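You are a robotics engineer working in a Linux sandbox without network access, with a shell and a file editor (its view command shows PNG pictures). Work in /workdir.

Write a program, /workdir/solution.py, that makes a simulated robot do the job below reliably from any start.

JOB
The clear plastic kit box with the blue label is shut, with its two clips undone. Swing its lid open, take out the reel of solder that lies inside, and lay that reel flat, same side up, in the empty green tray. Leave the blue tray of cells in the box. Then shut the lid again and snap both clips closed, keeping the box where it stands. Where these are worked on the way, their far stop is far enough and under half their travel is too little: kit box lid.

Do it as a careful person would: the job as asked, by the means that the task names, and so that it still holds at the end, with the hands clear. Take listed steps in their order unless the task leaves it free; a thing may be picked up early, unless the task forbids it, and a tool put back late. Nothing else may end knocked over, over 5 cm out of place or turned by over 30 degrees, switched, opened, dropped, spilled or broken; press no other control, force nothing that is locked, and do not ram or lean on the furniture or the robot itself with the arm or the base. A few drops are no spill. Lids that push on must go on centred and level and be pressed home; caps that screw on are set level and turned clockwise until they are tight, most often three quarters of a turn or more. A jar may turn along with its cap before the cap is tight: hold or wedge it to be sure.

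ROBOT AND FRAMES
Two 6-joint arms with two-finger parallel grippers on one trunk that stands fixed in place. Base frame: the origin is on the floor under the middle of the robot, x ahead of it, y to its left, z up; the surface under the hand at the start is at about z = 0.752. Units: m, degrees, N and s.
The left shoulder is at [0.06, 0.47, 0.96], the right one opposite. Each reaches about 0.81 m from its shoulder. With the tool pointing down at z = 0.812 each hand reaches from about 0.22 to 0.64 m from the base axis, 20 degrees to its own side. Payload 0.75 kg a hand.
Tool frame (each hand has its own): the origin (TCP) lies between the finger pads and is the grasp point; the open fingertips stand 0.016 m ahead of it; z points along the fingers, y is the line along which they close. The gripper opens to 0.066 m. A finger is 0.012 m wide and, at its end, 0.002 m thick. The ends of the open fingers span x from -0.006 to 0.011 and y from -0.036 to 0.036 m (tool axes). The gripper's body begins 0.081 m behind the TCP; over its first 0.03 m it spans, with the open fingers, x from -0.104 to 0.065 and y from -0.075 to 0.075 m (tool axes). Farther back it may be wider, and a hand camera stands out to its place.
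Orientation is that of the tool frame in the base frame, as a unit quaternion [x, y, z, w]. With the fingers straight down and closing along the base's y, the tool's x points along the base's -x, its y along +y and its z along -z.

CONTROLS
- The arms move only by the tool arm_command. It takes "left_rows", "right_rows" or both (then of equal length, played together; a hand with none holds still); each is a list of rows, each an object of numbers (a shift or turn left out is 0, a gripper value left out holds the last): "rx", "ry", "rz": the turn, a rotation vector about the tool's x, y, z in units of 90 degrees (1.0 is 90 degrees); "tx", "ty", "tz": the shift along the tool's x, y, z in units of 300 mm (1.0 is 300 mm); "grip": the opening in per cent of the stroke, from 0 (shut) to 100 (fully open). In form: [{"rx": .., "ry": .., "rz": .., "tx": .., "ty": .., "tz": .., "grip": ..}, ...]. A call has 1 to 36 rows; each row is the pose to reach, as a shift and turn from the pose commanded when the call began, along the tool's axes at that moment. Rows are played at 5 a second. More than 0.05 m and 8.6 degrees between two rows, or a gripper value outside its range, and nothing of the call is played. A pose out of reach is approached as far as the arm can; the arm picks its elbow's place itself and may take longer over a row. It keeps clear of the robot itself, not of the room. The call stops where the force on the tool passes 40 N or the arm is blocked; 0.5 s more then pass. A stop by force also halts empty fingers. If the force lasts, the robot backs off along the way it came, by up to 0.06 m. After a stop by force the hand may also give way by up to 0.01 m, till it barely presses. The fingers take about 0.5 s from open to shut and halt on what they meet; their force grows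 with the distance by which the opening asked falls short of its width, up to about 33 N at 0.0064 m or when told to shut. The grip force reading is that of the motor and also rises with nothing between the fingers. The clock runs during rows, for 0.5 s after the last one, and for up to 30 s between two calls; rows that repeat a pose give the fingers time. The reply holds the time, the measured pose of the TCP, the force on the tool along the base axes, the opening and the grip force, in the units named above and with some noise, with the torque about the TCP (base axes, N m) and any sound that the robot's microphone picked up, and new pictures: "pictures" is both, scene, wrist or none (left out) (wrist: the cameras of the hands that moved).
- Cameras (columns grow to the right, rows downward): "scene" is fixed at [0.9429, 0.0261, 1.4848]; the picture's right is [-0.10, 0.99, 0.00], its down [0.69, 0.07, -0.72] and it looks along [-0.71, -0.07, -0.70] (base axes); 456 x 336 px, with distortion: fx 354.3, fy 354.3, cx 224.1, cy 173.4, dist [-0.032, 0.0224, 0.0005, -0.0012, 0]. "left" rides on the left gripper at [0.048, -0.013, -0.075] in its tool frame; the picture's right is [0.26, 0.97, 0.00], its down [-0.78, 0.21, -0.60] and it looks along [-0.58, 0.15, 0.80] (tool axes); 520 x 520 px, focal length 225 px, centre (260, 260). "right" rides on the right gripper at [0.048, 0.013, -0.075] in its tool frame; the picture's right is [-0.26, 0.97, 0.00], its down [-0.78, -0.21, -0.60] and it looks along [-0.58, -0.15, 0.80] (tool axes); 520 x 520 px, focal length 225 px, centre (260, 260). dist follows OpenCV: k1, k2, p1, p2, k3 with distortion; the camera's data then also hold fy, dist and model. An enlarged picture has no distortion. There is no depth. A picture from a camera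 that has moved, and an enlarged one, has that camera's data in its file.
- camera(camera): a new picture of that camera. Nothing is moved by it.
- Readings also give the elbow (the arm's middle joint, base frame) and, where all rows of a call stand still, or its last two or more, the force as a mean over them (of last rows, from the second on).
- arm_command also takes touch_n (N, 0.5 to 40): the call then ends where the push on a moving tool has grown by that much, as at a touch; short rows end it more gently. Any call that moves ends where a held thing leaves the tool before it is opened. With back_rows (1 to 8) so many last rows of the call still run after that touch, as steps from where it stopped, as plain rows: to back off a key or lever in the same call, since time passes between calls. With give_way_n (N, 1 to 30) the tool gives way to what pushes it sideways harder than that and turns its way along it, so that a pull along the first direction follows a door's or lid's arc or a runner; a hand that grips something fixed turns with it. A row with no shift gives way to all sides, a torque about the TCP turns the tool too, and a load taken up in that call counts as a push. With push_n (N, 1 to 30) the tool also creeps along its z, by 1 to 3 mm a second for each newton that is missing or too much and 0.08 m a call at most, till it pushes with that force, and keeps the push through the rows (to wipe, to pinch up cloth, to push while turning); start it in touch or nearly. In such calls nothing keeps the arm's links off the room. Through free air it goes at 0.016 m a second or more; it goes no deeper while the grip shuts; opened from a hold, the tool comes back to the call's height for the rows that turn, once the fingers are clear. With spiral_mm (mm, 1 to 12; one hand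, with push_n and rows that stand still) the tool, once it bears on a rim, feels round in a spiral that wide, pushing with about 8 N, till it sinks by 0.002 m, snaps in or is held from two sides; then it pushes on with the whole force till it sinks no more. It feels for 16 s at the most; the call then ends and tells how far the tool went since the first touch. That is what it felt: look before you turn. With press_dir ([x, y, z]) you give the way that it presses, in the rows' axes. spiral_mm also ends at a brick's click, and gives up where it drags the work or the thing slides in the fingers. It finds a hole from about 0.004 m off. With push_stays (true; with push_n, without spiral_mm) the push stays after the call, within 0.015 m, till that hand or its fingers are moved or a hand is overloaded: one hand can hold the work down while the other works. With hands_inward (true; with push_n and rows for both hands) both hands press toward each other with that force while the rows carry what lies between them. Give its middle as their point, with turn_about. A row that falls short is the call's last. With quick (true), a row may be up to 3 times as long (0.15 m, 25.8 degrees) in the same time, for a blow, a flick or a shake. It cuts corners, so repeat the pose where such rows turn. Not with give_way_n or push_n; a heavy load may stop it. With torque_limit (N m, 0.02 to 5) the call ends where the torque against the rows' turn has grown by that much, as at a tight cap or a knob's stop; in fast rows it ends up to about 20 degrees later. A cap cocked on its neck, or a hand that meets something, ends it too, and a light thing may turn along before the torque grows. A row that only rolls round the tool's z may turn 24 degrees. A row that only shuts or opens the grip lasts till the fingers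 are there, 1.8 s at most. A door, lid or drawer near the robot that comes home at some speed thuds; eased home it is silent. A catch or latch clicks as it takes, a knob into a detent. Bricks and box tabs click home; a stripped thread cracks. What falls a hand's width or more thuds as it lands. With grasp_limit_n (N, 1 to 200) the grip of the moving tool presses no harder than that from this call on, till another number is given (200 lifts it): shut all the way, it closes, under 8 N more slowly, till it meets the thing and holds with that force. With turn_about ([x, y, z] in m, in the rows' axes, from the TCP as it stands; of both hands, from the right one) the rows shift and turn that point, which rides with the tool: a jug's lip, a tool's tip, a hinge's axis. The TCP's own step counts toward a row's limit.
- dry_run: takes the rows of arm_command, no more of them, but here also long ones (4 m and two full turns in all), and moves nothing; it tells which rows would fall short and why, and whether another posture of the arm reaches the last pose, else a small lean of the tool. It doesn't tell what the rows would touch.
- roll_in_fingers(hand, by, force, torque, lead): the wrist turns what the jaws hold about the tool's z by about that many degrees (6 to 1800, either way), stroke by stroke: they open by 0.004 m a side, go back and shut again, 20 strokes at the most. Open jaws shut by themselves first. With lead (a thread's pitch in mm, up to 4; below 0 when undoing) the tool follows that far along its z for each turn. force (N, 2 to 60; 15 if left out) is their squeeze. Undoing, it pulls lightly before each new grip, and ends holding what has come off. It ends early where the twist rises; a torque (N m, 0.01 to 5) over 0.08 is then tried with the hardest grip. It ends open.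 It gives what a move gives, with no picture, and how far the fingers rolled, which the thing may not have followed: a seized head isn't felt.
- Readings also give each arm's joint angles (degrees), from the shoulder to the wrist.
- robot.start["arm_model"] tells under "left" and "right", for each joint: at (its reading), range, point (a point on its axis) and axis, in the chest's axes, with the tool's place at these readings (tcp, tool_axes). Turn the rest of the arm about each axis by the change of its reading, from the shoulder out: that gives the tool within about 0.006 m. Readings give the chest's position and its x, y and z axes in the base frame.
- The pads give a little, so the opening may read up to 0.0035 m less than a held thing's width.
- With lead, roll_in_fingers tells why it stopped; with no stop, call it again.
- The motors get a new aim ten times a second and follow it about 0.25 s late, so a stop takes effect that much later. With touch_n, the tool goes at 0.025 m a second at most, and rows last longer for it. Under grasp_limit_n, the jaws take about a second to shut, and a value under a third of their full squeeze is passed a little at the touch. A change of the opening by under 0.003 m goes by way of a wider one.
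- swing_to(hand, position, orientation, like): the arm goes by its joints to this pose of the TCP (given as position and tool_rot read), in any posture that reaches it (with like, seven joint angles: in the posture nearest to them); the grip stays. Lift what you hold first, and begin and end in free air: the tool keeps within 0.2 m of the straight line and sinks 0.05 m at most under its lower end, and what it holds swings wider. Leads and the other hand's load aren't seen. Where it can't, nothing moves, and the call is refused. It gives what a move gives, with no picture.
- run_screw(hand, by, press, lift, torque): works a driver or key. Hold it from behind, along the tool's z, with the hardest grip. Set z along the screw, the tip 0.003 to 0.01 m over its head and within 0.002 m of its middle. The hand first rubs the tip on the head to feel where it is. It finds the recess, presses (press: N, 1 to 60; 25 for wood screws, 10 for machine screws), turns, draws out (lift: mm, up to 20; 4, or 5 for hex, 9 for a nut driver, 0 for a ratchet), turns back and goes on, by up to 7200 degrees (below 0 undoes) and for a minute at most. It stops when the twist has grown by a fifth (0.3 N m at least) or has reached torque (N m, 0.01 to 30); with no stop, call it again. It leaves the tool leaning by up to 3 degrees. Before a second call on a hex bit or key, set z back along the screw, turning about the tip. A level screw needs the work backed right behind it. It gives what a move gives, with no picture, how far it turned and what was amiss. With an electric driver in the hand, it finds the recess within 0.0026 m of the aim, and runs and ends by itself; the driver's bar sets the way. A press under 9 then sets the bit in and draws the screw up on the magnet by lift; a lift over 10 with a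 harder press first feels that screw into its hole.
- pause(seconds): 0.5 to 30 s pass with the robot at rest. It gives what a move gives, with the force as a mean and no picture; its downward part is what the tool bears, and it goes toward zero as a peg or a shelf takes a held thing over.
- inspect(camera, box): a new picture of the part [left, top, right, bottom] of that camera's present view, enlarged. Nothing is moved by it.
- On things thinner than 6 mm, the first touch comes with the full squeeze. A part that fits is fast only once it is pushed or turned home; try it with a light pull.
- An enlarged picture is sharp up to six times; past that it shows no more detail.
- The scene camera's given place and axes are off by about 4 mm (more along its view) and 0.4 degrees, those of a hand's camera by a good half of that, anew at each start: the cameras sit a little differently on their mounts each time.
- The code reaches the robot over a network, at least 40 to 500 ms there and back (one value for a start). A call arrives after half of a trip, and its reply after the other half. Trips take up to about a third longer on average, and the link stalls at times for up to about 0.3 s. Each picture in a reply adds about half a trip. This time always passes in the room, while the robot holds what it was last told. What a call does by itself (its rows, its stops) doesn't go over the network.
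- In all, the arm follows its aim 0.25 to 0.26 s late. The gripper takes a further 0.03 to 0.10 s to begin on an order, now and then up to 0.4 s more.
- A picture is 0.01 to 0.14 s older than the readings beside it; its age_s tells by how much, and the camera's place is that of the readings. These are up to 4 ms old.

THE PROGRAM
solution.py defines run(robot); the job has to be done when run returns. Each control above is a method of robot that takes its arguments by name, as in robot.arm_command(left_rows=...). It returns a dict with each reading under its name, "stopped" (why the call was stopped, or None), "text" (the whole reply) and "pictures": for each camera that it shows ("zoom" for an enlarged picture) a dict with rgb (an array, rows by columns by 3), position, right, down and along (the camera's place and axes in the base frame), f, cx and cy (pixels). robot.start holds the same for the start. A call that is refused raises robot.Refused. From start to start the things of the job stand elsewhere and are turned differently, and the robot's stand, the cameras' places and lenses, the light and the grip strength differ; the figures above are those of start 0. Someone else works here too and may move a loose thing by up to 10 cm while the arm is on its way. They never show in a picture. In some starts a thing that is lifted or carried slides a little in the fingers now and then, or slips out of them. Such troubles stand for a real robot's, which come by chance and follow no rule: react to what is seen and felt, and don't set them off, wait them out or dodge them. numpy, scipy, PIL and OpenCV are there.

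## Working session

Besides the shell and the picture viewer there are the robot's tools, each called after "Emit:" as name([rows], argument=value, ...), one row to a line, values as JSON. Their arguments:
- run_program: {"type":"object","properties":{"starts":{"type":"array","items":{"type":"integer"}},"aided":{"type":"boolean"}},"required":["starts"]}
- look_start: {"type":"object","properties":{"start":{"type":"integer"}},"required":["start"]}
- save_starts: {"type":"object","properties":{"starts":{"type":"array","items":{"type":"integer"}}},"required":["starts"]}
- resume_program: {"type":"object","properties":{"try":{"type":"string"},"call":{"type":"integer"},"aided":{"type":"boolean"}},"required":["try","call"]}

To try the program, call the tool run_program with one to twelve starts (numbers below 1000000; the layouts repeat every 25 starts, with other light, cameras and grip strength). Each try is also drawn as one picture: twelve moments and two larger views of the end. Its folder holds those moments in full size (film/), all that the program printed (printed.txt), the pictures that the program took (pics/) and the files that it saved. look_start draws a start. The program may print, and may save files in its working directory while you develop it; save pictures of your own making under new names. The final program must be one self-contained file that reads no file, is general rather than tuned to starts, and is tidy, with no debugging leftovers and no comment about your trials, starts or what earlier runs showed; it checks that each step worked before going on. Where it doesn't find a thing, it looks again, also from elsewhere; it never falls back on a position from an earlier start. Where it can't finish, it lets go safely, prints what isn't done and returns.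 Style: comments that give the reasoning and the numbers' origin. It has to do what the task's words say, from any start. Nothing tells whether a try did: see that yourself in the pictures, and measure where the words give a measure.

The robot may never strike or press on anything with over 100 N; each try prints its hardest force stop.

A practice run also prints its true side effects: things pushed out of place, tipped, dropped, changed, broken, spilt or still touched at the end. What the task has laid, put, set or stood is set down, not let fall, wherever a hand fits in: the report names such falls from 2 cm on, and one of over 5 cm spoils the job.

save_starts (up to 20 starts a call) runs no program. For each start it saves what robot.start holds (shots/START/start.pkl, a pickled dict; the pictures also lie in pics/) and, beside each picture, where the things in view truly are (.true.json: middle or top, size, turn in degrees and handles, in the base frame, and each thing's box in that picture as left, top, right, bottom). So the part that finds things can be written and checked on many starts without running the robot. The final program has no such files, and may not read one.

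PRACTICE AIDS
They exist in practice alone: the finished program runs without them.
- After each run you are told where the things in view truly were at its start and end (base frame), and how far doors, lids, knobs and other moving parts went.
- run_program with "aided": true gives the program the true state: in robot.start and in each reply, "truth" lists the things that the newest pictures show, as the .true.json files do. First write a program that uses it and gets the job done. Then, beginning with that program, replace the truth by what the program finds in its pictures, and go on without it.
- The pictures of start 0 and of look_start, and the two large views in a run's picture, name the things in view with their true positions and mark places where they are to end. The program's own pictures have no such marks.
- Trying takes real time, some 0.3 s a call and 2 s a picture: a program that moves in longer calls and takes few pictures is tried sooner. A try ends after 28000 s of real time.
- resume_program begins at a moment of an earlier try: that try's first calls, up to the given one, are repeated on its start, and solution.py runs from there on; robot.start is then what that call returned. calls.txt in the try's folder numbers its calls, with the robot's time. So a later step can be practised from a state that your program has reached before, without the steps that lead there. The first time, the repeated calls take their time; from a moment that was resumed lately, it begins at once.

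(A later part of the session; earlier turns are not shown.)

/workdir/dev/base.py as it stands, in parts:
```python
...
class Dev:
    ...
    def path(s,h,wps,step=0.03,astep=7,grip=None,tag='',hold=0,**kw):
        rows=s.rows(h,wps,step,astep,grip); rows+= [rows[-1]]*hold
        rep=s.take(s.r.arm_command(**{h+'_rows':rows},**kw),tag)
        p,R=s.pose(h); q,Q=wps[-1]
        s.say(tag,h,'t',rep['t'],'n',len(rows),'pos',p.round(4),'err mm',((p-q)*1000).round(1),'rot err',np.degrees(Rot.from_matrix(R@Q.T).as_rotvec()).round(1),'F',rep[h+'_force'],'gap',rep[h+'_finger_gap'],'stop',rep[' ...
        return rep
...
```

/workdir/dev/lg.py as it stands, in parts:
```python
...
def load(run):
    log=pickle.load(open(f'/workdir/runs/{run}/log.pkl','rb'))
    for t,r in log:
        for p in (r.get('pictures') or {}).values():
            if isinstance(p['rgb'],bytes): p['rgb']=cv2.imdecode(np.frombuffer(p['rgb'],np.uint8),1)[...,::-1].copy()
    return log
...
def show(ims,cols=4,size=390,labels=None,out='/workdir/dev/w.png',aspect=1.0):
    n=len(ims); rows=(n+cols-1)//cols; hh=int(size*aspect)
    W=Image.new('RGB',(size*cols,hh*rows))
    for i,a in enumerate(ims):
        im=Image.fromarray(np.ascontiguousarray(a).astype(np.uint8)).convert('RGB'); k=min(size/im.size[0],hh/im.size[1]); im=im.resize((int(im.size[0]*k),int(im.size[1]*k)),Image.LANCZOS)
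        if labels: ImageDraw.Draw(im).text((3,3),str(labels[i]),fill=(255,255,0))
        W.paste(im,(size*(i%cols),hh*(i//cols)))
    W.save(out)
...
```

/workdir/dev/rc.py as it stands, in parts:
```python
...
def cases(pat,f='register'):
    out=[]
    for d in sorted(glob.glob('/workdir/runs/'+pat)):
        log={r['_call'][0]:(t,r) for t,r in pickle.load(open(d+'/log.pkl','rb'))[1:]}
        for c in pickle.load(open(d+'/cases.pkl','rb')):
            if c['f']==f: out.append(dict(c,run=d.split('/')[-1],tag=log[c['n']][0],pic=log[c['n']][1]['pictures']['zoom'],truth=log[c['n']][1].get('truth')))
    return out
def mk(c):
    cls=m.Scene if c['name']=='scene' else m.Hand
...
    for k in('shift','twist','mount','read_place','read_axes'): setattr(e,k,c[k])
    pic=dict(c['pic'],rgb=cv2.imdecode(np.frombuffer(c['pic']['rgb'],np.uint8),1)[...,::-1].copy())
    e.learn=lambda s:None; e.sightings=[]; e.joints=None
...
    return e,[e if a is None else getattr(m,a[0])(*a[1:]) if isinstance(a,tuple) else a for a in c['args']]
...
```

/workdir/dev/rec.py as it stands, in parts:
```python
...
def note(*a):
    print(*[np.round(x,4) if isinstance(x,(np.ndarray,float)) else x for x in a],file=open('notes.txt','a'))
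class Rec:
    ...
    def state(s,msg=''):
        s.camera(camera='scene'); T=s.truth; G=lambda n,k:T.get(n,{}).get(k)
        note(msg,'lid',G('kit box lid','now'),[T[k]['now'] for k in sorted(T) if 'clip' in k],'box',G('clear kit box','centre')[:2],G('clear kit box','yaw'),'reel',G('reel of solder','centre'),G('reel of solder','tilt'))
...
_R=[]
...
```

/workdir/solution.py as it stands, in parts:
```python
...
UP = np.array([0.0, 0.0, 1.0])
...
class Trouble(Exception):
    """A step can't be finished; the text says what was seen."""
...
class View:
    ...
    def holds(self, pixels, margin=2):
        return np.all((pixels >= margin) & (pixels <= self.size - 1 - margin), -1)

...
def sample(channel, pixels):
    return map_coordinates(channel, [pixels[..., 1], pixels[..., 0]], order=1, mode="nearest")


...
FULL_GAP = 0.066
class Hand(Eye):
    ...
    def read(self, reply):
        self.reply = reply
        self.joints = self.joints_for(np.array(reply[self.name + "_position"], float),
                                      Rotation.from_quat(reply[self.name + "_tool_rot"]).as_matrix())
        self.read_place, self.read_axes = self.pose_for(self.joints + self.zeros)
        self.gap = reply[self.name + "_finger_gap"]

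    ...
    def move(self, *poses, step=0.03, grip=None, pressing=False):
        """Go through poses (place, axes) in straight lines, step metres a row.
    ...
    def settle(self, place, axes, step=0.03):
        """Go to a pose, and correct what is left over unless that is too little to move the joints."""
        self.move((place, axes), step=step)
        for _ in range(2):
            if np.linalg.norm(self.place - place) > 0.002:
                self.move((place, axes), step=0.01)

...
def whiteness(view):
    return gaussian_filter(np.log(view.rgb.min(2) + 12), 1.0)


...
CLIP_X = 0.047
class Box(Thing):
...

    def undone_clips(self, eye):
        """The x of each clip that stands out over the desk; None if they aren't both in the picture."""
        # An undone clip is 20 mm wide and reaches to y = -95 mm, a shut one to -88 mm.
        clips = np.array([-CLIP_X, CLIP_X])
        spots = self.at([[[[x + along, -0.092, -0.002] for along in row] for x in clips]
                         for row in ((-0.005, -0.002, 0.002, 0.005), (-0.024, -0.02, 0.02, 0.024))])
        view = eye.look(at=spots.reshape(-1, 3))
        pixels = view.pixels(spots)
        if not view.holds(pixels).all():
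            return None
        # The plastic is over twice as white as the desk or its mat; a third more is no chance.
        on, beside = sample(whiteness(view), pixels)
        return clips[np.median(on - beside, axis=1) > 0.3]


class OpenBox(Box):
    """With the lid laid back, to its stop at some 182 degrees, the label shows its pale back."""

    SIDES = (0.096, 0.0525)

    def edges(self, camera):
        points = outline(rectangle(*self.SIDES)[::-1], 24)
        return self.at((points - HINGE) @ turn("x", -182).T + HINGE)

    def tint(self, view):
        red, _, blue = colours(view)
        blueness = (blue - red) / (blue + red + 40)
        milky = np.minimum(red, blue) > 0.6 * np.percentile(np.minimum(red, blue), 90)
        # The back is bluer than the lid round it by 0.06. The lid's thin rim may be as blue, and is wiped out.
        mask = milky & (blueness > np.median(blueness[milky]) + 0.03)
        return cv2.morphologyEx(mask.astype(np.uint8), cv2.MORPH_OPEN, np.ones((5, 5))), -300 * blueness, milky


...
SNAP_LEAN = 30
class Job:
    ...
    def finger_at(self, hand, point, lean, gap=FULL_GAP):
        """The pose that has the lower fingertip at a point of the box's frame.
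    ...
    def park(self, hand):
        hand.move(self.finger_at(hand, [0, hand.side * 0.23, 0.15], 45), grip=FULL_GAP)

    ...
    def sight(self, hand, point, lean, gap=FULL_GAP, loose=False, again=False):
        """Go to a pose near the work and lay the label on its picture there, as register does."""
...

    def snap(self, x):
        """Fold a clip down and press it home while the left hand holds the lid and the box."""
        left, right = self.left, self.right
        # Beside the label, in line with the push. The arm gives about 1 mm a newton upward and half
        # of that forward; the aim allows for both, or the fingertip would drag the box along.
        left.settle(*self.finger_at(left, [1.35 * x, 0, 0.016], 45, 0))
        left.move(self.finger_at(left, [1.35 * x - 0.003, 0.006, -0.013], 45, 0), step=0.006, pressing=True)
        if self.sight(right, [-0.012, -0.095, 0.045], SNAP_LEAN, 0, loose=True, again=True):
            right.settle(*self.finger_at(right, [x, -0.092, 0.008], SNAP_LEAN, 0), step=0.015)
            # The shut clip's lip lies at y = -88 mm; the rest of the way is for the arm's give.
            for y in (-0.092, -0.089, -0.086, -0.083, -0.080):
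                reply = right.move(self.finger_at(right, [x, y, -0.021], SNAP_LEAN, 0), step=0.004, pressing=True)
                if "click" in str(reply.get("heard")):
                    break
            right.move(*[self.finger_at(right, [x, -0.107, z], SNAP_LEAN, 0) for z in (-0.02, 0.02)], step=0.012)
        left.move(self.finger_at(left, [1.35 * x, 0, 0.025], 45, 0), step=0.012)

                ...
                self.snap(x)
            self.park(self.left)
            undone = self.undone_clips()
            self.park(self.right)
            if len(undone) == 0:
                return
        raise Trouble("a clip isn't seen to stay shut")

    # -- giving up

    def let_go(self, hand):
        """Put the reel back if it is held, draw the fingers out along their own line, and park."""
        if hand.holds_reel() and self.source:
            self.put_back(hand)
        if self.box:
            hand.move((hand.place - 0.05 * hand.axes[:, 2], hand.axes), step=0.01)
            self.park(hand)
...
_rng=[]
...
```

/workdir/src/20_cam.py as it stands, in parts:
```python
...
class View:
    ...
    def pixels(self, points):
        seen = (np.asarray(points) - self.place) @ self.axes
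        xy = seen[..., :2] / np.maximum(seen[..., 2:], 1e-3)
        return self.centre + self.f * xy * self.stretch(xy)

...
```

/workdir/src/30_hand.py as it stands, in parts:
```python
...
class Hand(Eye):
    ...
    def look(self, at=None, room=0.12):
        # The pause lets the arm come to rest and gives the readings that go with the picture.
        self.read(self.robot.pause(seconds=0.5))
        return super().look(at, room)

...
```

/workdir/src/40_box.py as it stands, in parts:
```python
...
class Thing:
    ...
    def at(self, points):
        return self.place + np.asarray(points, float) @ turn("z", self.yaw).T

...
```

```bash
cd /workdir && ls runs | tail -20; cat dev/x6.py; cat dev/nt.sh; cat dev/rec.py; cat dev/rc.py; cat dev/hook4.py; python3 dev/x6.py 024_start31
```

```text
020_start20
020_start4
020_start7
021_start20
021_start4
022_start15
022_start16
022_start21
022_start22
022_start23
022_start24
022_start25
022_start26
023_start26
023_start27
023_start28
023_start29
024_start26
024_start29
024_start31
import sys; sys.path.insert(0,'/workdir/dev')
from lg import *
for run in sys.argv[1:]:
    log=pickle.load(open(f'/workdir/runs/{run}/log.pkl','rb')); print(run); prev=None
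    for t,r in log[1:]:
        b=[x for x in r.get('truth') or [] if x['name']=='clear kit box']
        if '/snap/' in t and r['_call'][1]=='arm_command':
            h='left' if 'left_rows' in r['_call'][2] else 'right'
            cl=[x.get('now') for x in r.get('truth') or [] if 'clip' in x['name']]
            print('  ',r['_call'][0],h[0],np.round(1000*np.array(r[h+'_position'])).astype(int),np.round(r[h+'_force']).astype(int),[(np.round(1000*np.array(x['centre'][:2])).astype(int),x['yaw']) for x in b],cl,'click' if r.get('heard') else '')
for d in /workdir/runs/$1*; do echo "== $(basename $d) $(cat $d/printed.txt | head -3)"; grep -v '^  #' $d/notes.txt | grep -E "${2:-.}" | sed 's/  */ /g' | cut -c1-${3:-140}; done

# ======== development wrapper
import pickle, traceback, sys
def note(*a):
    print(*[np.round(x,4) if isinstance(x,(np.ndarray,float)) else x for x in a],file=open('notes.txt','a'))
class Rec:
    def __init__(s,robot):
        s._r=robot; s.start=robot.start; s.Refused=robot.Refused; s.log=[('start',robot.start)]; s.truth={}; s.tag=''; s.n=0; s._t(robot.start); s.cases=[]; s.stops=0
    def _t(s,rep):
        for t in (rep.get('truth') or []): s.truth[t['name']]=t
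    def __getattr__(s,name):
        f=getattr(s._r,name)
        def g(**kw):
            rep=f(**kw); s._t(rep); s.n+=1
            fr=sys._getframe(1); names=[]
            while fr and fr.f_code.co_name not in('run','_run'):
                if fr.f_code.co_name not in('g','play','<lambda>'): names.append(fr.f_code.co_name)
                fr=fr.f_back
            tag=s.tag or '/'.join(names[::-1])
            rep=dict(rep); rep['_call']=(s.n,name,kw); s.log.append((tag,rep))
            if name=='arm_command':
                for h in('left','right'):
                    if h+'_rows' in kw: note('  #%d'%s.n,tag,h[0],'t',rep['t'],'n',len(kw[h+'_rows']),rep[h+'_position'],'F',rep[h+'_force'],'gap',rep[h+'_finger_gap'],'q',np.round(rep[h+'_joint angles']).astype(int)[[3,4,5,6]],[t.get('now') for t in (rep.get('truth') or []) if 'kit box ' in t['name']])
                if rep['stopped'] or rep.get('heard'): note('!',s.n,tag[-30:],rep.get('heard') or '',(rep['stopped'] or '')[:90])
            return rep
        return g
    def state(s,msg=''):
        s.camera(camera='scene'); T=s.truth; G=lambda n,k:T.get(n,{}).get(k)
        note(msg,'lid',G('kit box lid','now'),[T[k]['now'] for k in sorted(T) if 'clip' in k],'box',G('clear kit box','centre')[:2],G('clear kit box','yaw'),'reel',G('reel of solder','centre'),G('reel of solder','tilt'))
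def fmt(x):
    if isinstance(x,Thing): return '%s %s %.1f'%(type(x).__name__,x.place[:2].round(4),x.yaw)
    if isinstance(x,Reel): return 'Reel %s tilt %.1f'%(x.top.round(4),x.tilt)
    if isinstance(x,Hand): return '%s[%s %s]'%(x.name[0],(x.shift*1000).round(1),np.degrees(x.zeros).round(1))
    if isinstance(x,Eye): return 'scene'
    return str(x) if isinstance(x,(bool,np.bool_,type(None),np.ndarray)) else ''
def spy(f,state=False):
    def g(*a,**k):
        eye=[x for x in a if isinstance(x,Eye)]
        pre=dict(shift=eye[0].shift,twist=eye[0].twist,mount=eye[0].mount,name=eye[0].name,zeros=getattr(eye[0],'zeros',None)) if eye else {}
        if eye: p0,a0,rp,ra=eye[0].place,eye[0].axes,None,None
        out=f(*a,**k)
        if eye and isinstance(eye[0],Hand) and f.__name__=='register' and out:
            note('  surprise',eye[0].name[0],(1000*(eye[0].place-p0-out.place+a[1].place)).round(0),np.degrees(spin_between(a0,eye[0].axes)).round(1),k)
        if eye and isinstance(eye[0],Hand): rp,ra=eye[0].pose_for(eye[0].joints+pre['zeros'])
        elif eye: rp,ra=eye[0].read_place,eye[0].read_axes
        if eye and f.__name__ in('register','find_reel','undone_clips'):
            plain=lambda x: (type(x).__name__,x.place,x.yaw) if isinstance(x,Thing) else None if isinstance(x,Eye) else x
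            _R[0].cases.append(dict(pre,f=f.__name__,n=_R[0].n,args=[plain(x) for x in a],kw=k,read_place=rp,read_axes=ra,out=fmt(out)))
        note('>',_R[0].n,f.__name__,*[fmt(x) if f.__name__=='register' else x.name for x in eye],'->',fmt(out))
        if state and _R[0].truth: _R[0].state('   T')
        return out
    return g
_R=[]
for _n in('register','find_reel'): globals()[_n]=spy(globals()[_n])
Box.undone_clips=spy(Box.undone_clips)
for _n in('open_lid','shut_lid','pick','lay','snap'): setattr(Job,_n,spy(getattr(Job,_n),True))
Job.lies_in_tray=spy(Job.lies_in_tray)
_run=run
def run(robot):
    r=Rec(robot); _R[:]=[r]
    try: _run(r)
    except Exception:
        note(traceback.format_exc()); raise
    finally:
        def pack(rep):
            rep=dict(rep); rep['pictures']={c:dict(p,rgb=cv2.imencode('.jpg',np.ascontiguousarray(np.asarray(p['rgb'],np.uint8)[...,::-1]),[1,98,cv2.IMWRITE_JPEG_SAMPLING_FACTOR,cv2.IMWRITE_JPEG_SAMPLING_FACTOR_444])[1].tobytes()) for c,p in (rep.get('pictures') or {}).items()}
            return rep
        pickle.dump([(t,pack(x)) for t,x in r.log],open('log.pkl','wb')); pickle.dump(r.cases,open('cases.pkl','wb'))
"re-run register on stored cases"
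import sys; sys.path.insert(0,'/workdir/dev')
from lg import *
m=lib()
def cases(pat,f='register'):
    out=[]
    for d in sorted(glob.glob('/workdir/runs/'+pat)):
        log={r['_call'][0]:(t,r) for t,r in pickle.load(open(d+'/log.pkl','rb'))[1:]}
        for c in pickle.load(open(d+'/cases.pkl','rb')):
            if c['f']==f: out.append(dict(c,run=d.split('/')[-1],tag=log[c['n']][0],pic=log[c['n']][1]['pictures']['zoom'],truth=log[c['n']][1].get('truth')))
    return out
def mk(c):
    cls=m.Scene if c['name']=='scene' else m.Hand
    e=cls.__new__(cls); e.name=c['name']; e.doubt=np.repeat((0.015,0.001) if c['name']=='scene' else (0.015,0.06),3)
    for k in('shift','twist','mount','read_place','read_axes'): setattr(e,k,c[k])
    pic=dict(c['pic'],rgb=cv2.imdecode(np.frombuffer(c['pic']['rgb'],np.uint8),1)[...,::-1].copy())
    e.learn=lambda s:None; e.sightings=[]; e.joints=None
    e.look=lambda at=None,room=0: e.view_of(pic)
    return e,[e if a is None else getattr(m,a[0])(*a[1:]) if isinstance(a,tuple) else a for a in c['args']]
def redo(c,verbose=False):
    e,a=mk(c); ims=[]; base=e.look().rgb.astype(np.uint8); fe=m.fit_edges; info=[]
    def spy(project,start,spread,st,steady=None):
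        x,h=fe(project,start,spread,st,steady); im=base.copy()
        for p in project(start)[0]: cv2.circle(im,tuple(int(v) for v in np.round(p)),1,(255,255,0),-1)
        for p,k in zip(project(x)[0],h): cv2.circle(im,tuple(int(v) for v in np.round(p)),2,(0,255,0) if k else (255,0,0),-1)
        ims.append(im); info.append((h.reshape(4,-1).mean(1).round(2),((x-(start if steady is None else steady))/spread).round(1)))
        return x,h
    m.fit_edges=spy
    try: o=getattr(m,c['f'])(*a,**c['kw'])
    finally: m.fit_edges=fe
    if verbose: print(c['run'],c['n'],c['name'],c['tag'][-34:],'OK' if o else 'None',*[f'{a} {b}' for a,b in info[:2]])
    return o,e,(ims or [base])[0],info
if __name__=='__main__':
    C=[c for c in cases(sys.argv[1],*sys.argv[2:3]) if c['out']=='None']; seen={}; ims=[]; lab=[]
    for c in C:
        k=(c['run'],c['tag']); seen[k]=seen.get(k,0)+1
        if seen[k]<=2: ims.append(redo(c,True)[2]); lab.append(f"{c['run']} {c['n']}")
    if ims: show(ims[:15],cols=5,size=310,labels=lab)
_rc,_lay=Job.reach_clip,Job.lay
_rng=[]
def _rc2(self):
    Job.reach_clip=_rc
    _rng.append(np.random.default_rng(int(np.asarray(self.robot.start['pictures']['scene']['rgb']).sum())))
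    a=_rng[0].uniform(0,6.28); d=_rng[0].uniform(0.02,0.1); note('FAKE box',d,a)
    self.box=self.box.moved([d*np.cos(a),d*np.sin(a),0.1]); return _rc(self)
def _lay2(self,hand,lean):
    Job.lay=_lay3
    s=_rng[0].uniform(0.0,0.75); p=self.source[0]+(self.goal[0]-self.source[0])*s+CARRY*UP
    hand.move((p,self.source[1]),step=0.02); hand.set_gap(0.058); hand.set_gap(0.0); _R[0].state('FAKE drop %.2f'%s)
    return False
def _lay3(self,hand,lean):
    Job.lay=_lay
    a=_rng[0].uniform(1.57,4.71); d=_rng[0].uniform(0.02,0.1); note('FAKE tray',d,a)
    self.tray=self.tray.moved([d*np.cos(a),d*np.sin(a),0.1]); self.goal=self.set_down_pose(hand,lean,self.source)
    return _lay(self,hand,lean)
_sv=Job.survey
def _sv2(self,hand,lean,near):
    Job.survey=_sv
    a=_rng[0].uniform(1.57,4.71); d=_rng[0].uniform(0.01,0.08); note('FAKE survey',d,a)
    self.tray=self.tray.moved([d*np.cos(a),d*np.sin(a),0.1]); return _sv(self,hand,lean,near)
Job.reach_clip,Job.lay,Job.survey=_rc2,_lay3,_sv2
024_start31
   115 l [265 -29 822] [-5 10  7] [(array([324, -43]), 0.0)] [80.0, 80.0] 
   116 l [260 -32 820] [-5 10  7] [(array([324, -43]), 0.0)] [80.0, 80.0] 
   117 l [262 -30 818] [  7 -11 -10] [(array([324, -43]), 0.0)] [80.0, 80.0] 
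   118 l [262 -30 804] [-2  3 12] [(array([324, -43]), 1.0)] [80.0, 80.0] 
   119 r [ 315 -149  853] [-8 -9  2] [(array([324, -43]), 1.0)] [80.0, 80.0] 
   122 r [ 285 -150  815] [5 1 5] [(array([324, -43]), 1.0)] [80.0, 80.0] 
   123 r [ 286 -146  822] [ 0  0 -9] [(array([324, -44]), 1.0)] [80.0, 80.0] 
   124 r [ 284 -146  818] [2 2 6] [(array([324, -44]), 1.0)] [80.0, 80.0] 
   125 r [ 289 -151  790] [2 2 5] [(array([324, -44]), 1.0)] [79.9, 51.9] 
   126 r [ 291 -148  789] [-4 -9  6] [(array([324, -43]), 1.0)] [79.9, 44.7] 
   127 r [ 291 -148  789] [ -8 -14   3] [(array([324, -43]), 0.0)] [79.9, 42.6] 
   128 r [ 290 -144  786] [ -5 -12   3] [(array([324, -42]), 0.0)] [79.9, 29.1] 
   129 r [ 289 -140  788] [  2  -4 -10] [(array([323, -38]), 0.0)] [79.9, 30.6] 
   130 r [ 290 -165  833] [ 0  0 -9] [(array([323, -37]), 0.0)] [79.9, 33.0] 
   131 l [266 -33 829] [-1 -2 -8] [(array([323, -37]), 0.0)] [79.9, 33.0] 
   133 l [389 -31 826] [-11  10   4] [(array([323, -37]), 0.0)] [79.9, 33.0] 
   134 l [392 -31 820] [-12  12   4] [(array([323, -37]), 0.0)] [79.9, 33.0] 
   135 l [393 -30 804] [ 2 -2 11] [(array([323, -37]), 0.0)] [79.9, 33.0] 
   136 r [ 316 -152  851] [-10  -7   2] [(array([323, -37]), 0.0)] [79.9, 33.0] 
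   139 r [ 376 -141  823] [-12  -7   3] [(array([323, -37]), 0.0)] [79.9, 33.0] 
   140 r [ 380 -144  820] [-9 -6  5] [(array([323, -37]), 0.0)] [79.9, 33.0] 
   141 r [ 376 -142  821] [14  8 -6] [(array([323, -37]), 0.0)] [79.9, 33.0] 
   142 r [ 378 -142  792] [3 2 4] [(array([323, -37]), 0.0)] [23.6, 33.0] 
   143 r [ 378 -139  791] [-10 -10   5] [(array([323, -37]), 0.0)] [18.2, 33.0] 
   144 r [ 378 -136  792] [-12  -9   5] [(array([323, -37]), 0.0)] [-0.0, 33.0] click
   145 r [ 379 -157  833] [-2 -1 -9] [(array([323, -37]), 0.0)] [-0.0, 33.0] 
   146 l [395 -27 824] [  0  -2 -10] [(array([323, -37]), 0.0)] [-0.0, 33.0] 
```

```bash
cd /workdir && sh dev/nt.sh 024_start31 | tail -70; cat dev/tr.py; python3 dev/tr.py 024_start31 | tail -30
```

```text
== 024_start31 
> 2 register scene -> Box [ 0.3336 -0.0425] 0.1
FAKE box 0.0462 0.4244
 surprise l [26. 31. -6.] [-1.2 -6. -2.8] {}
> 9 register l[[ 1.5 18. -1.6] [ 1.4 -0. -0. -4. -4. 0.5]] -> Box [ 0.3757 -0.0234] 5.8
 surprise r [ 50. 25. -12.] [ 2.2 7.9 -2. ] {}
> 12 register r[[75.7 28.7 -4. ] [ 0.7 0.3 -0.5 -8. 2.6 2.3]] -> Box [ 0.3757 -0.0234] 5.8
> 13 register scene -> Box [ 0.3336 -0.0425] 0.1
> 19 register scene -> Box [ 0.3336 -0.0425] 0.1
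 surprise l [ 9. -2. -7.] [-0.9 -0.9 0.1] {}
> 26 register l[[ 5.3 -3.4 -3.6] [ 0.1 0.1 0. -0.2 -1.2 0.2]] -> Box [ 0.3336 -0.0425] 0.1
 surprise r [-2. 5. -9.] [1.9 3.1 0.3] {}
> 29 register r[[10.7 6.8 -1.6] [ 0.5 0.2 0.2 -3.8 -0.4 2.5]] -> Box [ 0.3336 -0.0425] 0.1
> 30 register scene -> Box [ 0.3336 -0.0425] 0.1
 surprise r [-0. -0. -0.] [0.3 0. 0. ] {}
> 34 register r[[11. 5.1 -0.5] [ 0.8 0.2 0.2 -3.6 -0.6 2.5]] -> Box [ 0.3336 -0.0425] 0.1
> 46 register scene -> OpenBox [ 0.3349 -0.0424] 0.3
> 46 open_lid -> None
 T lid 181.5 [80.0, 80.0] box [0.325, -0.041] 0.0 reel [0.36, -0.05, 0.766] 1
> 49 register scene -> Tray [ 0.6249 -0.0507] 28.5
FAKE survey 0.0222 4.488
 surprise r [ 1. -23. 0.] [-3.1 -1. -5.1] {'loose': False}
> 52 register r[[ 21.8 -23.8 12.2] [ 1.3 1. 1. -2.2 0.1 -0.8]] -> Tray [ 0.62 -0.0723] 34.2
> 53 register scene -> Tray [ 0.6247 -0.0508] 28.4
> 57 register scene -> Tray [ 0.6249 -0.0507] 28.5
 surprise r [-5. 1. 2.] [ 0.1 -1.1 -0.6] {'loose': False}
> 60 register r[[ 5.6 0.9 -1.9] [ 1.2 0.2 -0.2 -3.5 -0.9 2.8]] -> Tray [ 0.6249 -0.0507] 28.5
> 61 register scene -> Tray [ 0.6248 -0.0508] 28.5
> 64 find_reel right -> Reel [ 0.3677 -0.0511 0.7772] tilt 0.6
> 67 find_reel right -> Reel [ 0.3674 -0.051 0.7773] tilt 0.3
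> 70 find_reel right -> Reel [ 0.3675 -0.0503 0.7771] tilt 0.4
> 74 pick right -> True
 T lid 181.5 [80.0, 80.0] box [0.325, -0.041] 0.0 reel [0.359, -0.05, 0.806] 1
FAKE tray 0.046 4.1117
> 77 register scene -> None
 surprise r [-26. -37. -0.] [ 0.1 -0.3 -0.1] {'loose': True, 'again': True, 'sides': 2}
> 79 register r[[ 5.5 0.8 -2.1] [ 1.2 0.2 -0.2 -3.5 -0.9 2.8]] -> Tray [ 0.6254 -0.0512] 28.4
> 82 register scene -> Tray [ 0.625 -0.0506] 28.5
> 84 register scene -> Tray [ 0.6249 -0.0507] 28.6
> 89 lay right -> True
 T lid 181.5 [80.0, 80.0] box [0.325, -0.041] 0.0 reel [0.616, -0.052, 0.767] 0
> 93 find_reel right -> Reel [ 0.6243 -0.0527 0.7784] tilt 0.6
 surprise r [-0. 0. 0.] [0. 0.3 0. ] {'loose': True}
> 95 register r[[ 6.1 0.8 -2.4] [ 1.2 0.2 -0.2 -3.5 -0.9 2.8]] -> Tray [ 0.6258 -0.0513] 28.5
> 95 lies_in_tray right -> True
> 98 register scene -> OpenBox [ 0.335 -0.0424] 0.3
> 104 register scene -> None
 surprise r [ 3. 2. -1.] [-0.1 -0.1 0. ] {}
> 110 register r[[10.3 2.7 -2.6] [ 1.2 0.2 -0.2 -3.5 -0.9 2.8]] -> Box [ 0.3324 -0.0447] 0.6
> 110 shut_lid -> None
 T lid -0.0 [80.0, 80.0] box [0.324, -0.043] 0.0 reel [0.616, -0.052, 0.767] 0
 surprise l [ 1. -2. 2.] [-0.1 -0.2 0.6] {}
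> 114 register l[[ 5.3 -3.4 -0.6] [ 0.1 0.1 0. -0.2 -1.2 0.2]] -> Box [ 0.3322 -0.0433] 0.6
 surprise r [-3. 2. -0.] [ 0. 0.3 -0.2] {}
> 121 register r[[10.3 2.7 -2.8] [ 1.2 0.2 -0.2 -3.5 -0.9 2.8]] -> Box [ 0.3351 -0.0449] 0.4
> 131 snap -> None
 T lid -0.0 [33.0, 79.9] box [0.323, -0.037] 0.0 reel [0.616, -0.052, 0.767] 0
 surprise r [ 2. -6. 0.] [ 0.1 -0.2 -0.2] {}
> 138 register r[[10.3 2.7 -3. ] [ 1.2 0.2 -0.2 -3.5 -0.9 2.8]] -> Box [ 0.334 -0.039] -0.5
! 144 snap_clips/snap/move click 
> 146 snap -> None
 T lid -0.0 [33.0, -0.0] box [0.323, -0.037] 0.0 reel [0.616, -0.052, 0.767] 0
 surprise r [-1. -2. -1.] [ 0.4 0.5 -0.2] {}
> 151 register r[[10.3 2.7 -4.4] [ 1.2 0.2 -0.2 -3.5 -0.9 2.8]] -> Box [ 0.3349 -0.0368] -0.9
> 153 undone_clips right -> []
"truth changes per call"
import sys; sys.path.insert(0,'/workdir/dev')
from lg import *
run=sys.argv[1]; prev={}
log=pickle.load(open(f'/workdir/runs/{run}/log.pkl','rb'))
for t,r in log:
    out=[]
    for x in r.get('truth') or []:
        if x['name'] in('clear kit box','parts tray','yellow wire reel') or (x['name']=='reel of solder' and len(sys.argv)>2):
            k=x['name']+('top' if 'top' in x else ''); v=(*(x.get('centre') or x.get('top')),x.get('yaw'))
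            if k in prev and (np.abs(np.array(v[:3])-prev[k][:3]).max()>0.0015 or abs(v[3]-prev[k][3])>1.5): out.append((x['name'][:11],v)); prev[k]=v
            prev.setdefault(k,v)
    if out: print(r['_call'][0],t[-40:],out)
106 shut_lid/move [('clear kit b', (0.324, -0.043, 0.769, 0.0))]
129 snap_clips/snap/move [('clear kit b', (0.323, -0.038, 0.769, 0.0))]
```

```bash
cd /workdir && cat dev/lg.py; cat > dev/y1.py <<'E'
import sys; sys.path.insert(0,'/workdir/dev')
from rc import *
C=cases('024_start31','undone_clips')+cases('024_start26','undone_clips')+cases('024_start29','undone_clips')+cases('022_start15','undone_clips')
ims=[]
for c in C:
    e,a=mk(c); v=e.look(); im=v.rgb.astype(np.uint8).copy(); box=a[0]
    for x in(-0.047,0.047):
        for y in(-0.083,-0.088,-0.092,-0.095):
            for dx in(-0.012,0.012):
                p=v.pixels(box.at([x+dx,y,-0.002])); cv2.circle(im,tuple(int(k) for k in p),1,(255,0,0),-1)
    ims.append(im)
show(ims,cols=2,size=700,labels=[c['run'] for c in C])
E
python3 dev/y1.py
```

```text
import pickle,glob,numpy as np,cv2
from PIL import Image, ImageDraw
def load(run):
    log=pickle.load(open(f'/workdir/runs/{run}/log.pkl','rb'))
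    for t,r in log:
        for p in (r.get('pictures') or {}).values():
            if isinstance(p['rgb'],bytes): p['rgb']=cv2.imdecode(np.frombuffer(p['rgb'],np.uint8),1)[...,::-1].copy()
    return log
def pics(run,tag=None,cam=None):
    out=[]
    for t,r in load(run):
        for c,p in (r.get('pictures') or {}).items():
            if (tag is None or t==tag or (isinstance(tag,(list,tuple)) and t in tag)) and (cam is None or c==cam): out.append((t,c,p,r))
    return out
def show(ims,cols=4,size=390,labels=None,out='/workdir/dev/w.png',aspect=1.0):
    n=len(ims); rows=(n+cols-1)//cols; hh=int(size*aspect)
    W=Image.new('RGB',(size*cols,hh*rows))
    for i,a in enumerate(ims):
        im=Image.fromarray(np.ascontiguousarray(a).astype(np.uint8)).convert('RGB'); k=min(size/im.size[0],hh/im.size[1]); im=im.resize((int(im.size[0]*k),int(im.size[1]*k)),Image.LANCZOS)
        if labels: ImageDraw.Draw(im).text((3,3),str(labels[i]),fill=(255,255,0))
        W.paste(im,(size*(i%cols),hh*(i//cols)))
    W.save(out)
def lib():
    import types
    m=types.ModuleType('m'); src=''.join(open(f).read() for f in sorted(glob.glob('/workdir/src/*.py'))); exec(compile(src,'src','exec'),m.__dict__); return m
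def last():
    return sorted(glob.glob('/workdir/runs/*'))[-1].split('/')[-1]
class Replay:
    "feeds logged replies back"
    def __init__(s,run,i=1): s.log=load(run); s.start=s.log[0][1]; s.i=i
    def __getattr__(s,name):
        def g(**kw):
            while s.log[s.i][1]['_call'][1]!=name: s.i+=1
            s.i+=1; return s.log[s.i-1][1]
        return g
```

View /workdir/dev/w.png

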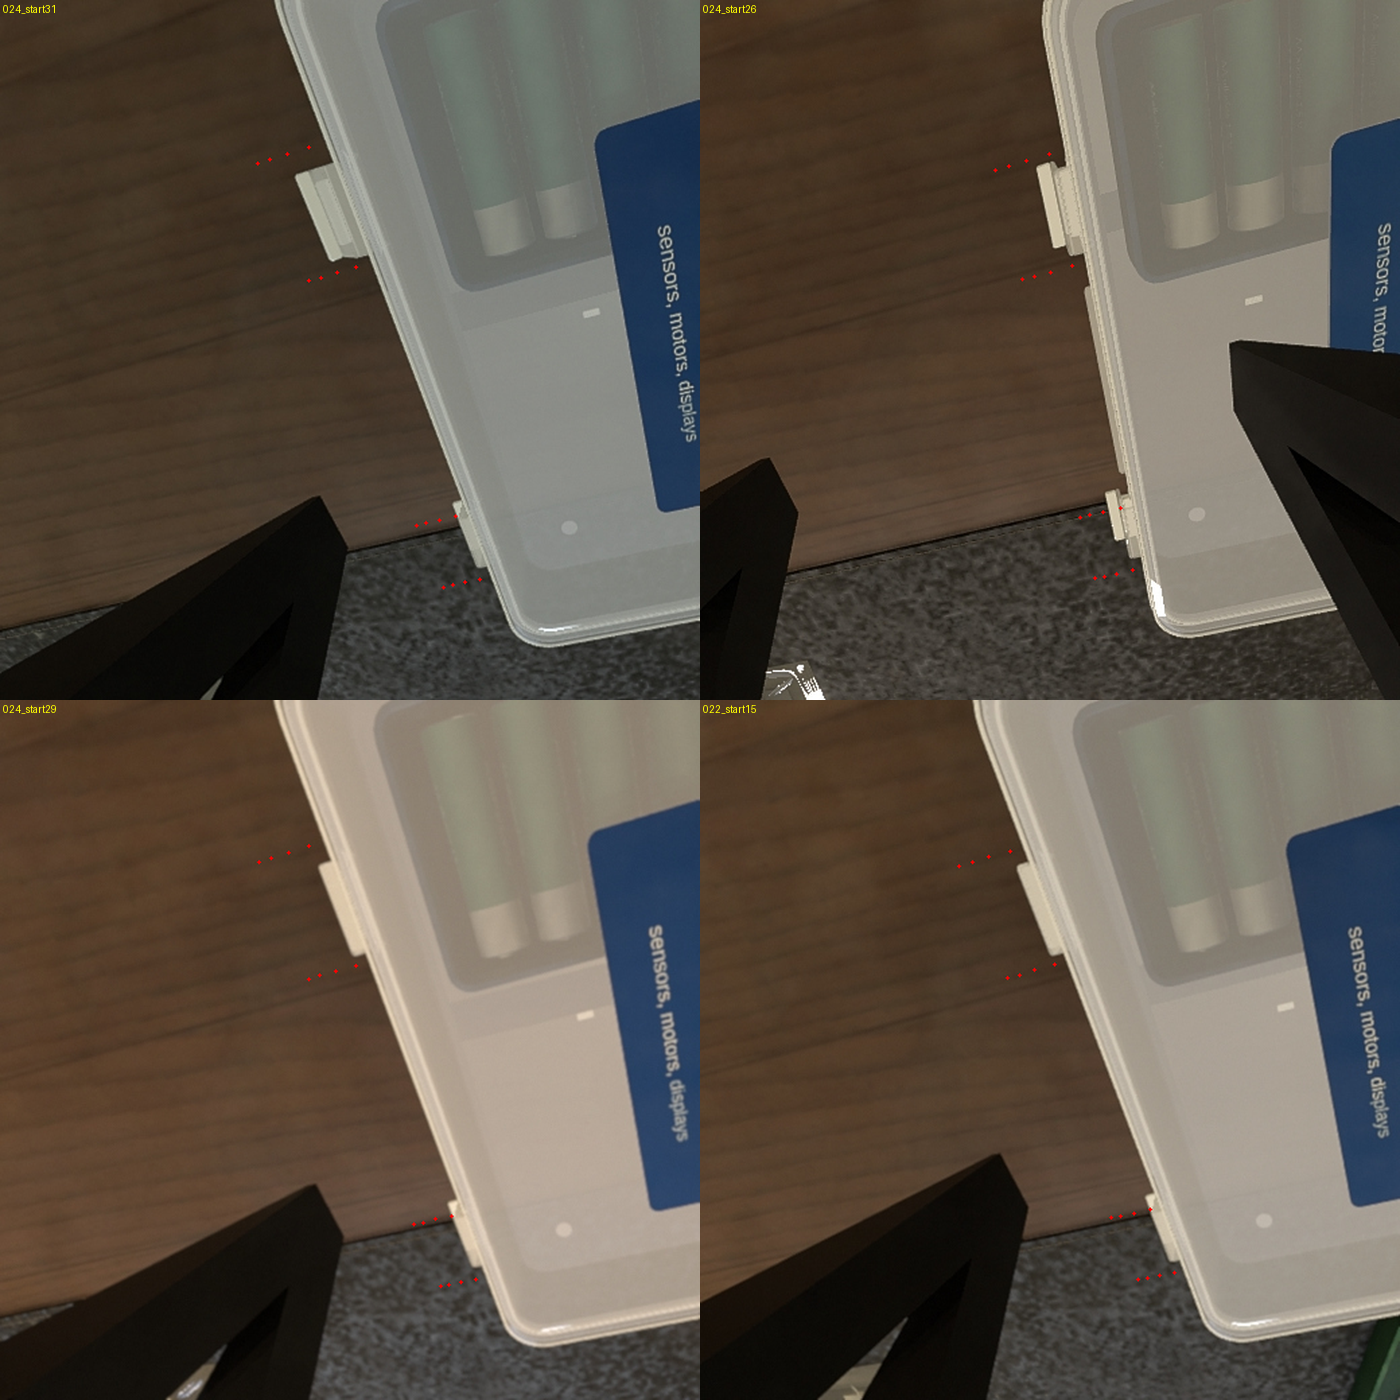

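```bash
cd /workdir && sh dev/nt.sh 024_start26 | tail -14; tail -12 runs/024_start26/notes.txt | cut -c1-200; cat > dev/y2.py <<'E'
import sys; sys.path.insert(0,'/workdir/dev')
from lg import *
for d in sorted(glob.glob('/workdir/runs/'+sys.argv[1])):
    try: log=pickle.load(open(d+'/log.pkl','rb'))
    except Exception: continue
    seq=[]; 
    for t,r in log[1:]:
        if '/snap/' in t and r['_call'][1]=='arm_command' and 'right_rows' in r['_call'][2] and '/sight' not in t:
            cl={x['name']:x.get('now') for x in r.get('truth') or [] if 'clip' in x['name']}
            b=[x for x in r.get('truth') or [] if x['name']=='clear kit box']
            seq.append((t.split('/snap/')[1],np.array(r['right_position']),np.array(r['right_force']),cl,r.get('heard'),b[0] if b else None))
    i=0
    while i<len(seq):
        j=i
        while j<len(seq) and seq[j][0].startswith('settle'): j+=1
        k=j
        while k<len(seq) and not seq[k][0].startswith('settle'): k+=1
        if j>i and k>j:
            s=seq[j-1]; yaw=np.radians(s[5]['yaw']) if s[5] else 0; R=np.array([[np.cos(yaw),np.sin(yaw),0],[-np.sin(yaw),np.cos(yaw),0],[0,0,1]])
            ch=[n for n in s[3] if abs(seq[k-1][3].get(n,0)-s[3][n])>5]
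            print(d.split('/')[-1],'d',np.round(1000*R@(seq[j][1]-s[1])).astype(int),'ang',[round(q[3][ch[0]]) if ch and ch[0] in q[3] else None for q in seq[j:k-1]],'y',[round(1000*(R@(q[1]-s[1]))[1]) for q in seq[j:k-1]],'click' if any(q[4] for q in seq[j:k]) else 'NONE')
        i=max(k,i+1)
E
python3 dev/y2.py '02[0-4]*'
```

```text
> 113 register l[[-7.8 -7. -4.1] [-0.7 -0. -0.2 2.2 -1.8 -1.8]] -> Box [0.3712 0.1556] 0.3
 surprise r [ 2. -0. -1.] [ 0. 0.2 -0.1] {}
> 120 register r[[-3.1 0.4 -1.1] [ 0.1 0. 0.1 0.2 -0.8 -0.2]] -> Box [0.3703 0.1567] -0.5
! 124 snap_clips/snap/move click 
> 126 snap -> None
 T lid -0.0 [-0.0, 79.9] box [0.375, 0.158] 0.0 reel [0.683, 0.203, 0.767] 0
 surprise r [-0. 1. -0.] [ 0.1 -0. -0.2] {}
> 132 register r[[-3.1 0.4 -1.3] [ 0.1 0. 0.1 0.2 -0.8 -0.2]] -> Box [0.3709 0.1563] -0.4
! 137 snap_clips/snap/move click 
> 139 snap -> None
 T lid -0.0 [-0.0, -0.0] box [0.376, 0.158] 0.0 reel [0.683, 0.203, 0.767] 0
 surprise r [ 0. -1. 0.] [ 0.5 0.4 -0. ] {}
> 144 register r[[-3.1 0.4 -1.7] [ 0.1 0. 0.1 0.2 -0.8 -0.2]] -> Box [0.3709 0.1565] -0.5
> 146 undone_clips right -> []
  #137 snap_clips/snap/move r t 190.8 n 3 [0.4255, 0.0611, 0.7855] F [-18.2, -24.3, 4.6] gap 0.0 q [52 25 50 38] [-0.0, -0.0, -0.0]
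! 137 snap_clips/snap/move click 
  #138 snap_clips/snap/move r t 192.9 n 7 [0.424, 0.0378, 0.8207] F [-1.2, -0.1, -8.7] gap 0.0 q [60 25 50 36] [-0.0, -0.0, -0.0]
  #139 snap_clips/snap/move l t 194.3 n 4 [0.4446, 0.1734, 0.8328] F [-0.7, 0.0, -10.8] gap 0.0 q [104  66  49 -28] [-0.0, -0.0, -0.0]
> 139 snap -> None
   T lid -0.0 [-0.0, -0.0] box [0.376, 0.158] 0.0 reel [0.683, 0.203, 0.767] 0
  #141 snap_clips/park/move l t 197.5 n 10 [0.3811, 0.379, 0.9891] F [0.5, -0.6, -9.0] gap 0.0658 q [117  48  79 -29] [-0.0, -0.0, -0.0]
  #142 snap_clips/undone_clips/sight/move r t 199.3 n 6 [0.3391, 0.053, 0.8882] F [-4.7, -8.0, -3.0] gap 0.066 q [18  0 98 63] [-0.0, -0.0, -0.0]
  surprise r [ 0. -1.  0.] [ 0.5  0.4 -0. ] {}
> 144 register r[[-3.1  0.4 -1.7] [ 0.1  0.   0.1  0.2 -0.8 -0.2]] -> Box [0.3709 0.1565] -0.5
> 146 undone_clips right -> []
  #147 snap_clips/park/move r t 204.8 n 9 [0.3742, -0.0622, 0.9689] F [13.1, 12.2, -1.3] gap 0.066 q [98 48 46 13] [-0.0, -0.0, -0.0]
021_start20 d [  0  -2 -29] ang [36, 19, 0] y [-2, 2, 5] click
021_start20 d [  1   5 -24] ang [12, 0] y [5, 3] click
021_start4 d [ -4  -1 -33] ang [0] y [-1] click
021_start4 d [  1  -1 -31] ang [29, 24, 0] y [-1, 2, 6] click
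022_start15 d [ -2   1 -29] ang [0] y [1] click
022_start15 d [ -1   0 -33] ang [23, 17, 0] y [0, 3, 6] click
022_start16 d [  4   3 -23] ang [17, 0] y [3, 7] click
022_start16 d [  2   1 -28] ang [0] y [1] click
022_start21 d [ -2   1 -28] ang [0] y [1] click
022_start21 d [  1  -2 -29] ang [36, 34, 28, 0] y [-2, 1, 1, 6] click
022_start22 d [  1   3 -29] ang [0] y [3] click
022_start22 d [  1  -3 -30] ang [35, 33, 22, 0] y [-3, 1, 2, 6] click
022_start23 d [  7   5 -21] ang [10, 0] y [5, 7] click
022_start23 d [  5   1 -29] ang [27, 24, 0] y [1, 3, 7] click
022_start24 d [ -3   1 -30] ang [0] y [1] click
022_start24 d [  0   0 -28] ang [20, 20, 0] y [0, 2, 6] click
022_start25 d [ -3   0 -31] ang [15, 0] y [0, 4] click
022_start25 d [  0  -1 -30] ang [27, 22, 0] y [-1, 2, 6] click
022_start26 d [  2   2 -26] ang [0] y [2] click
022_start26 d [  0  -2 -29] ang [31, 24, 0] y [-2, 2, 6] click
023_start26 d [  2   4 -25] ang [None] y [4] click
023_start26 d [ -3  -2 -31] ang [32, 21, 0] y [-2, 1, 5] click
023_start28 d [ -2   1 -29] ang [0] y [1] click
023_start28 d [  2  -2 -30] ang [30, 25, 24, 0] y [-2, 2, 2, 7] click
024_start26 d [  0   0 -30] ang [30, 23, 0] y [0, 2, 6] click
024_start26 d [  1  -2 -29] ang [33, 28, 16, 0] y [-2, 1, 2, 6] click
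024_start29 d [  3   2 -27] ang [0] y [2] click
024_start29 d [  3   3 -27] ang [0] y [3] click
024_start31 d [  5  -5 -27] ang [52, 45, 43, 29, 31] y [-5, -2, -1, 2, 6] NONE
024_start31 d [  2   0 -28] ang [24, 18, 0] y [0, 3, 6] click
```

```bash
cd /workdir && cat dev/ed.py && cat > dev/e50.py <<'E'
import sys; sys.path.insert(0,'/workdir/dev')
from ed import *
s=open(J).read()
a=s.index('    def snap(self, x):'); b=s.index('    # -- giving up')
s=s[:a]+'''    def snap(self, x, hold):
        """Fold a clip down and press it home while the left hand holds the lid and the box. True at a click.

        hold is how far the left hand aims below the lid.
        """
        left, right = self.left, self.right
        # Beside the label, in line with the push. The arm gives about 1 mm a newton upward and half
        # of that forward; the aim allows for both, or the fingertip would drag the box along.
        spot = np.array([1.35 * x, 0, 0])
        left.settle(*self.finger_at(left, spot + 0.016 * UP, 45, 0))
        left.move(self.finger_at(left, spot + hold * np.array([-0.23, 0.46, -1]), 45, 0), step=0.006, pressing=True)
        clicked = False
        if self.sight(right, [-0.012, -0.095, 0.045], SNAP_LEAN, 0, loose=True, again=True):
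            right.settle(*self.finger_at(right, [x, -0.092, 0.008], SNAP_LEAN, 0), step=0.015)
            # The way down slants in with the clip's end: pushed from over 45 degrees, it would jam on the
            # finger. The shut clip's lip lies at y = -88 mm; the rest of the way is for the arm's give.
            for y in (-0.089, -0.086, -0.083, -0.080):
                reply = right.move(self.finger_at(right, [x, y, -0.021], SNAP_LEAN, 0), step=0.004, pressing=True)
                clicked = "click" in str(reply.get("heard"))
                if clicked:
                    break
            right.move(*[self.finger_at(right, [x, -0.107, z], SNAP_LEAN, 0) for z in (-0.02, 0.02)], step=0.012)
        left.move(self.finger_at(left, spot + 0.025 * UP, 45, 0), step=0.012)
        return clicked

    def undone_clips(self):
        """Look straight down along the box's front: the camera is 34 mm farther out than the fingertip."""
        for x in (-0.012, -0.03):
            if self.sight(self.right, [x, -0.046, 0.06], SNAP_LEAN, 0, loose=True, again=True):
                undone = self.box.undone_clips(self.right)
                if undone is not None:
                    return undone
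        raise Trouble("the clips can't be seen")

    def snap_clips(self):
        undone = [-CLIP_X, CLIP_X]
        for attempt, hold in enumerate((0.015, 0.02, 0.02, 0.02)):
            if not self.sight(self.left, [0, 0.08, 0.06], 45, 0, loose=True, again=True):
                raise Trouble("the left hand doesn't see the label")
            silent = [x for x in undone if not self.snap(x, hold)]
            self.park(self.left)
            # A clip that made no sound is pressed once more, even if it looks shut.
            undone = sorted({*self.undone_clips(), *(silent if attempt == 0 else [])})
            self.park(self.right)
            if not undone:
                return
        raise Trouble("a clip isn't seen to stay shut")

'''+s[b:]
open(J,'w').write(s)
s=open(B).read()
a=s.index('    def undone_clips(self, eye):'); b=s.index('class OpenBox')
s=s[:a]+'''    def undone_clips(self, eye):
        """The x of each clip that stands out from the box's front; None if they aren't both seen."""
        # Rays across the front, through each clip (20 mm wide) and to either side of it.
        clips = np.array([-CLIP_X, CLIP_X])
        rays = clips[:, None] + [[[-0.005, -0.002, 0.002, 0.005]], [[-0.019, -0.016, 0.016, 0.019]]]
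        ys = np.arange(-0.102, -0.074, 0.00025)
        points = self.at(np.stack(np.broadcast_arrays(rays[..., None], ys, -0.004), -1))
        view = eye.look(at=points.reshape(-1, 3))
        pixels = view.pixels(points)
        # The plastic is over twice as white as the desk or its mat; a rise by a quarter in 1.5 mm is its edge.
        white = sample(whiteness(view), pixels)
        rising = white[..., 6:] - white[..., :-6] > 0.25
        if not (view.holds(pixels).all() and rising.any(-1).all()):
            return None
        on, beside = np.median(ys[rising.argmax(-1)], axis=-1)
        _OUT[:]=[beside - on]
        # A shut clip stands out by 3.5 mm, one that only leans on its catch by 7 mm, a free one by 13 mm.
        return clips[beside - on > 0.0055]


_OUT=[]
'''+s[b:]
open(B,'w').write(s)
E
python3 dev/e50.py
cat > dev/hook5.py <<'E'
# first snaps are cut short at a random step, to see half-folded clips
_snap=Job.snap; _uc=Job.undone_clips; _cnt=[0]; _rng=[]
def _snap2(self,x,hold):
    if not _rng: _rng.append(np.random.default_rng(int(np.asarray(self.robot.start['pictures']['scene']['rgb']).sum())))
    _cnt[0]+=1
    if _cnt[0]>2: return _snap(self,x,hold)
    fa=self.finger_at; lim=_rng[0].uniform(-0.095,-0.087); note('FAKE lim',lim)
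    def fa2(hand,point,lean,gap=FULL_GAP):
        if hand is self.right and point[2]==-0.021: point=[point[0],min(point[1],lim),point[2]]
        return fa(hand,point,lean,gap)
    self.finger_at=fa2
    try: return _snap(self,x,hold)
    finally: del self.finger_at
def _uc2(self):
    o=_uc(self); note('OUT',1000*_OUT[0]); _R[0].state('  TT'); return o
Job.snap,Job.undone_clips=_snap2,_uc2
E
cat src/*.py dev/rec.py dev/hook5.py > solution.py; python3 -c "import solution"
```

```text
def sub(f,a,b):
    s=open(f).read(); assert s.count(a)==1,(f,a,s.count(a)); open(f,'w').write(s.replace(a,b))
def between(f,a,b,new):
    s=open(f).read(); i=s.index(a); j=s.index(b,i) if b else len(s); open(f,'w').write(s[:i]+new+s[j:])
G,C,H,B,J=['/workdir/src/'+x for x in('10_geom.py','20_cam.py','30_hand.py','40_box.py','50_job.py')]
```

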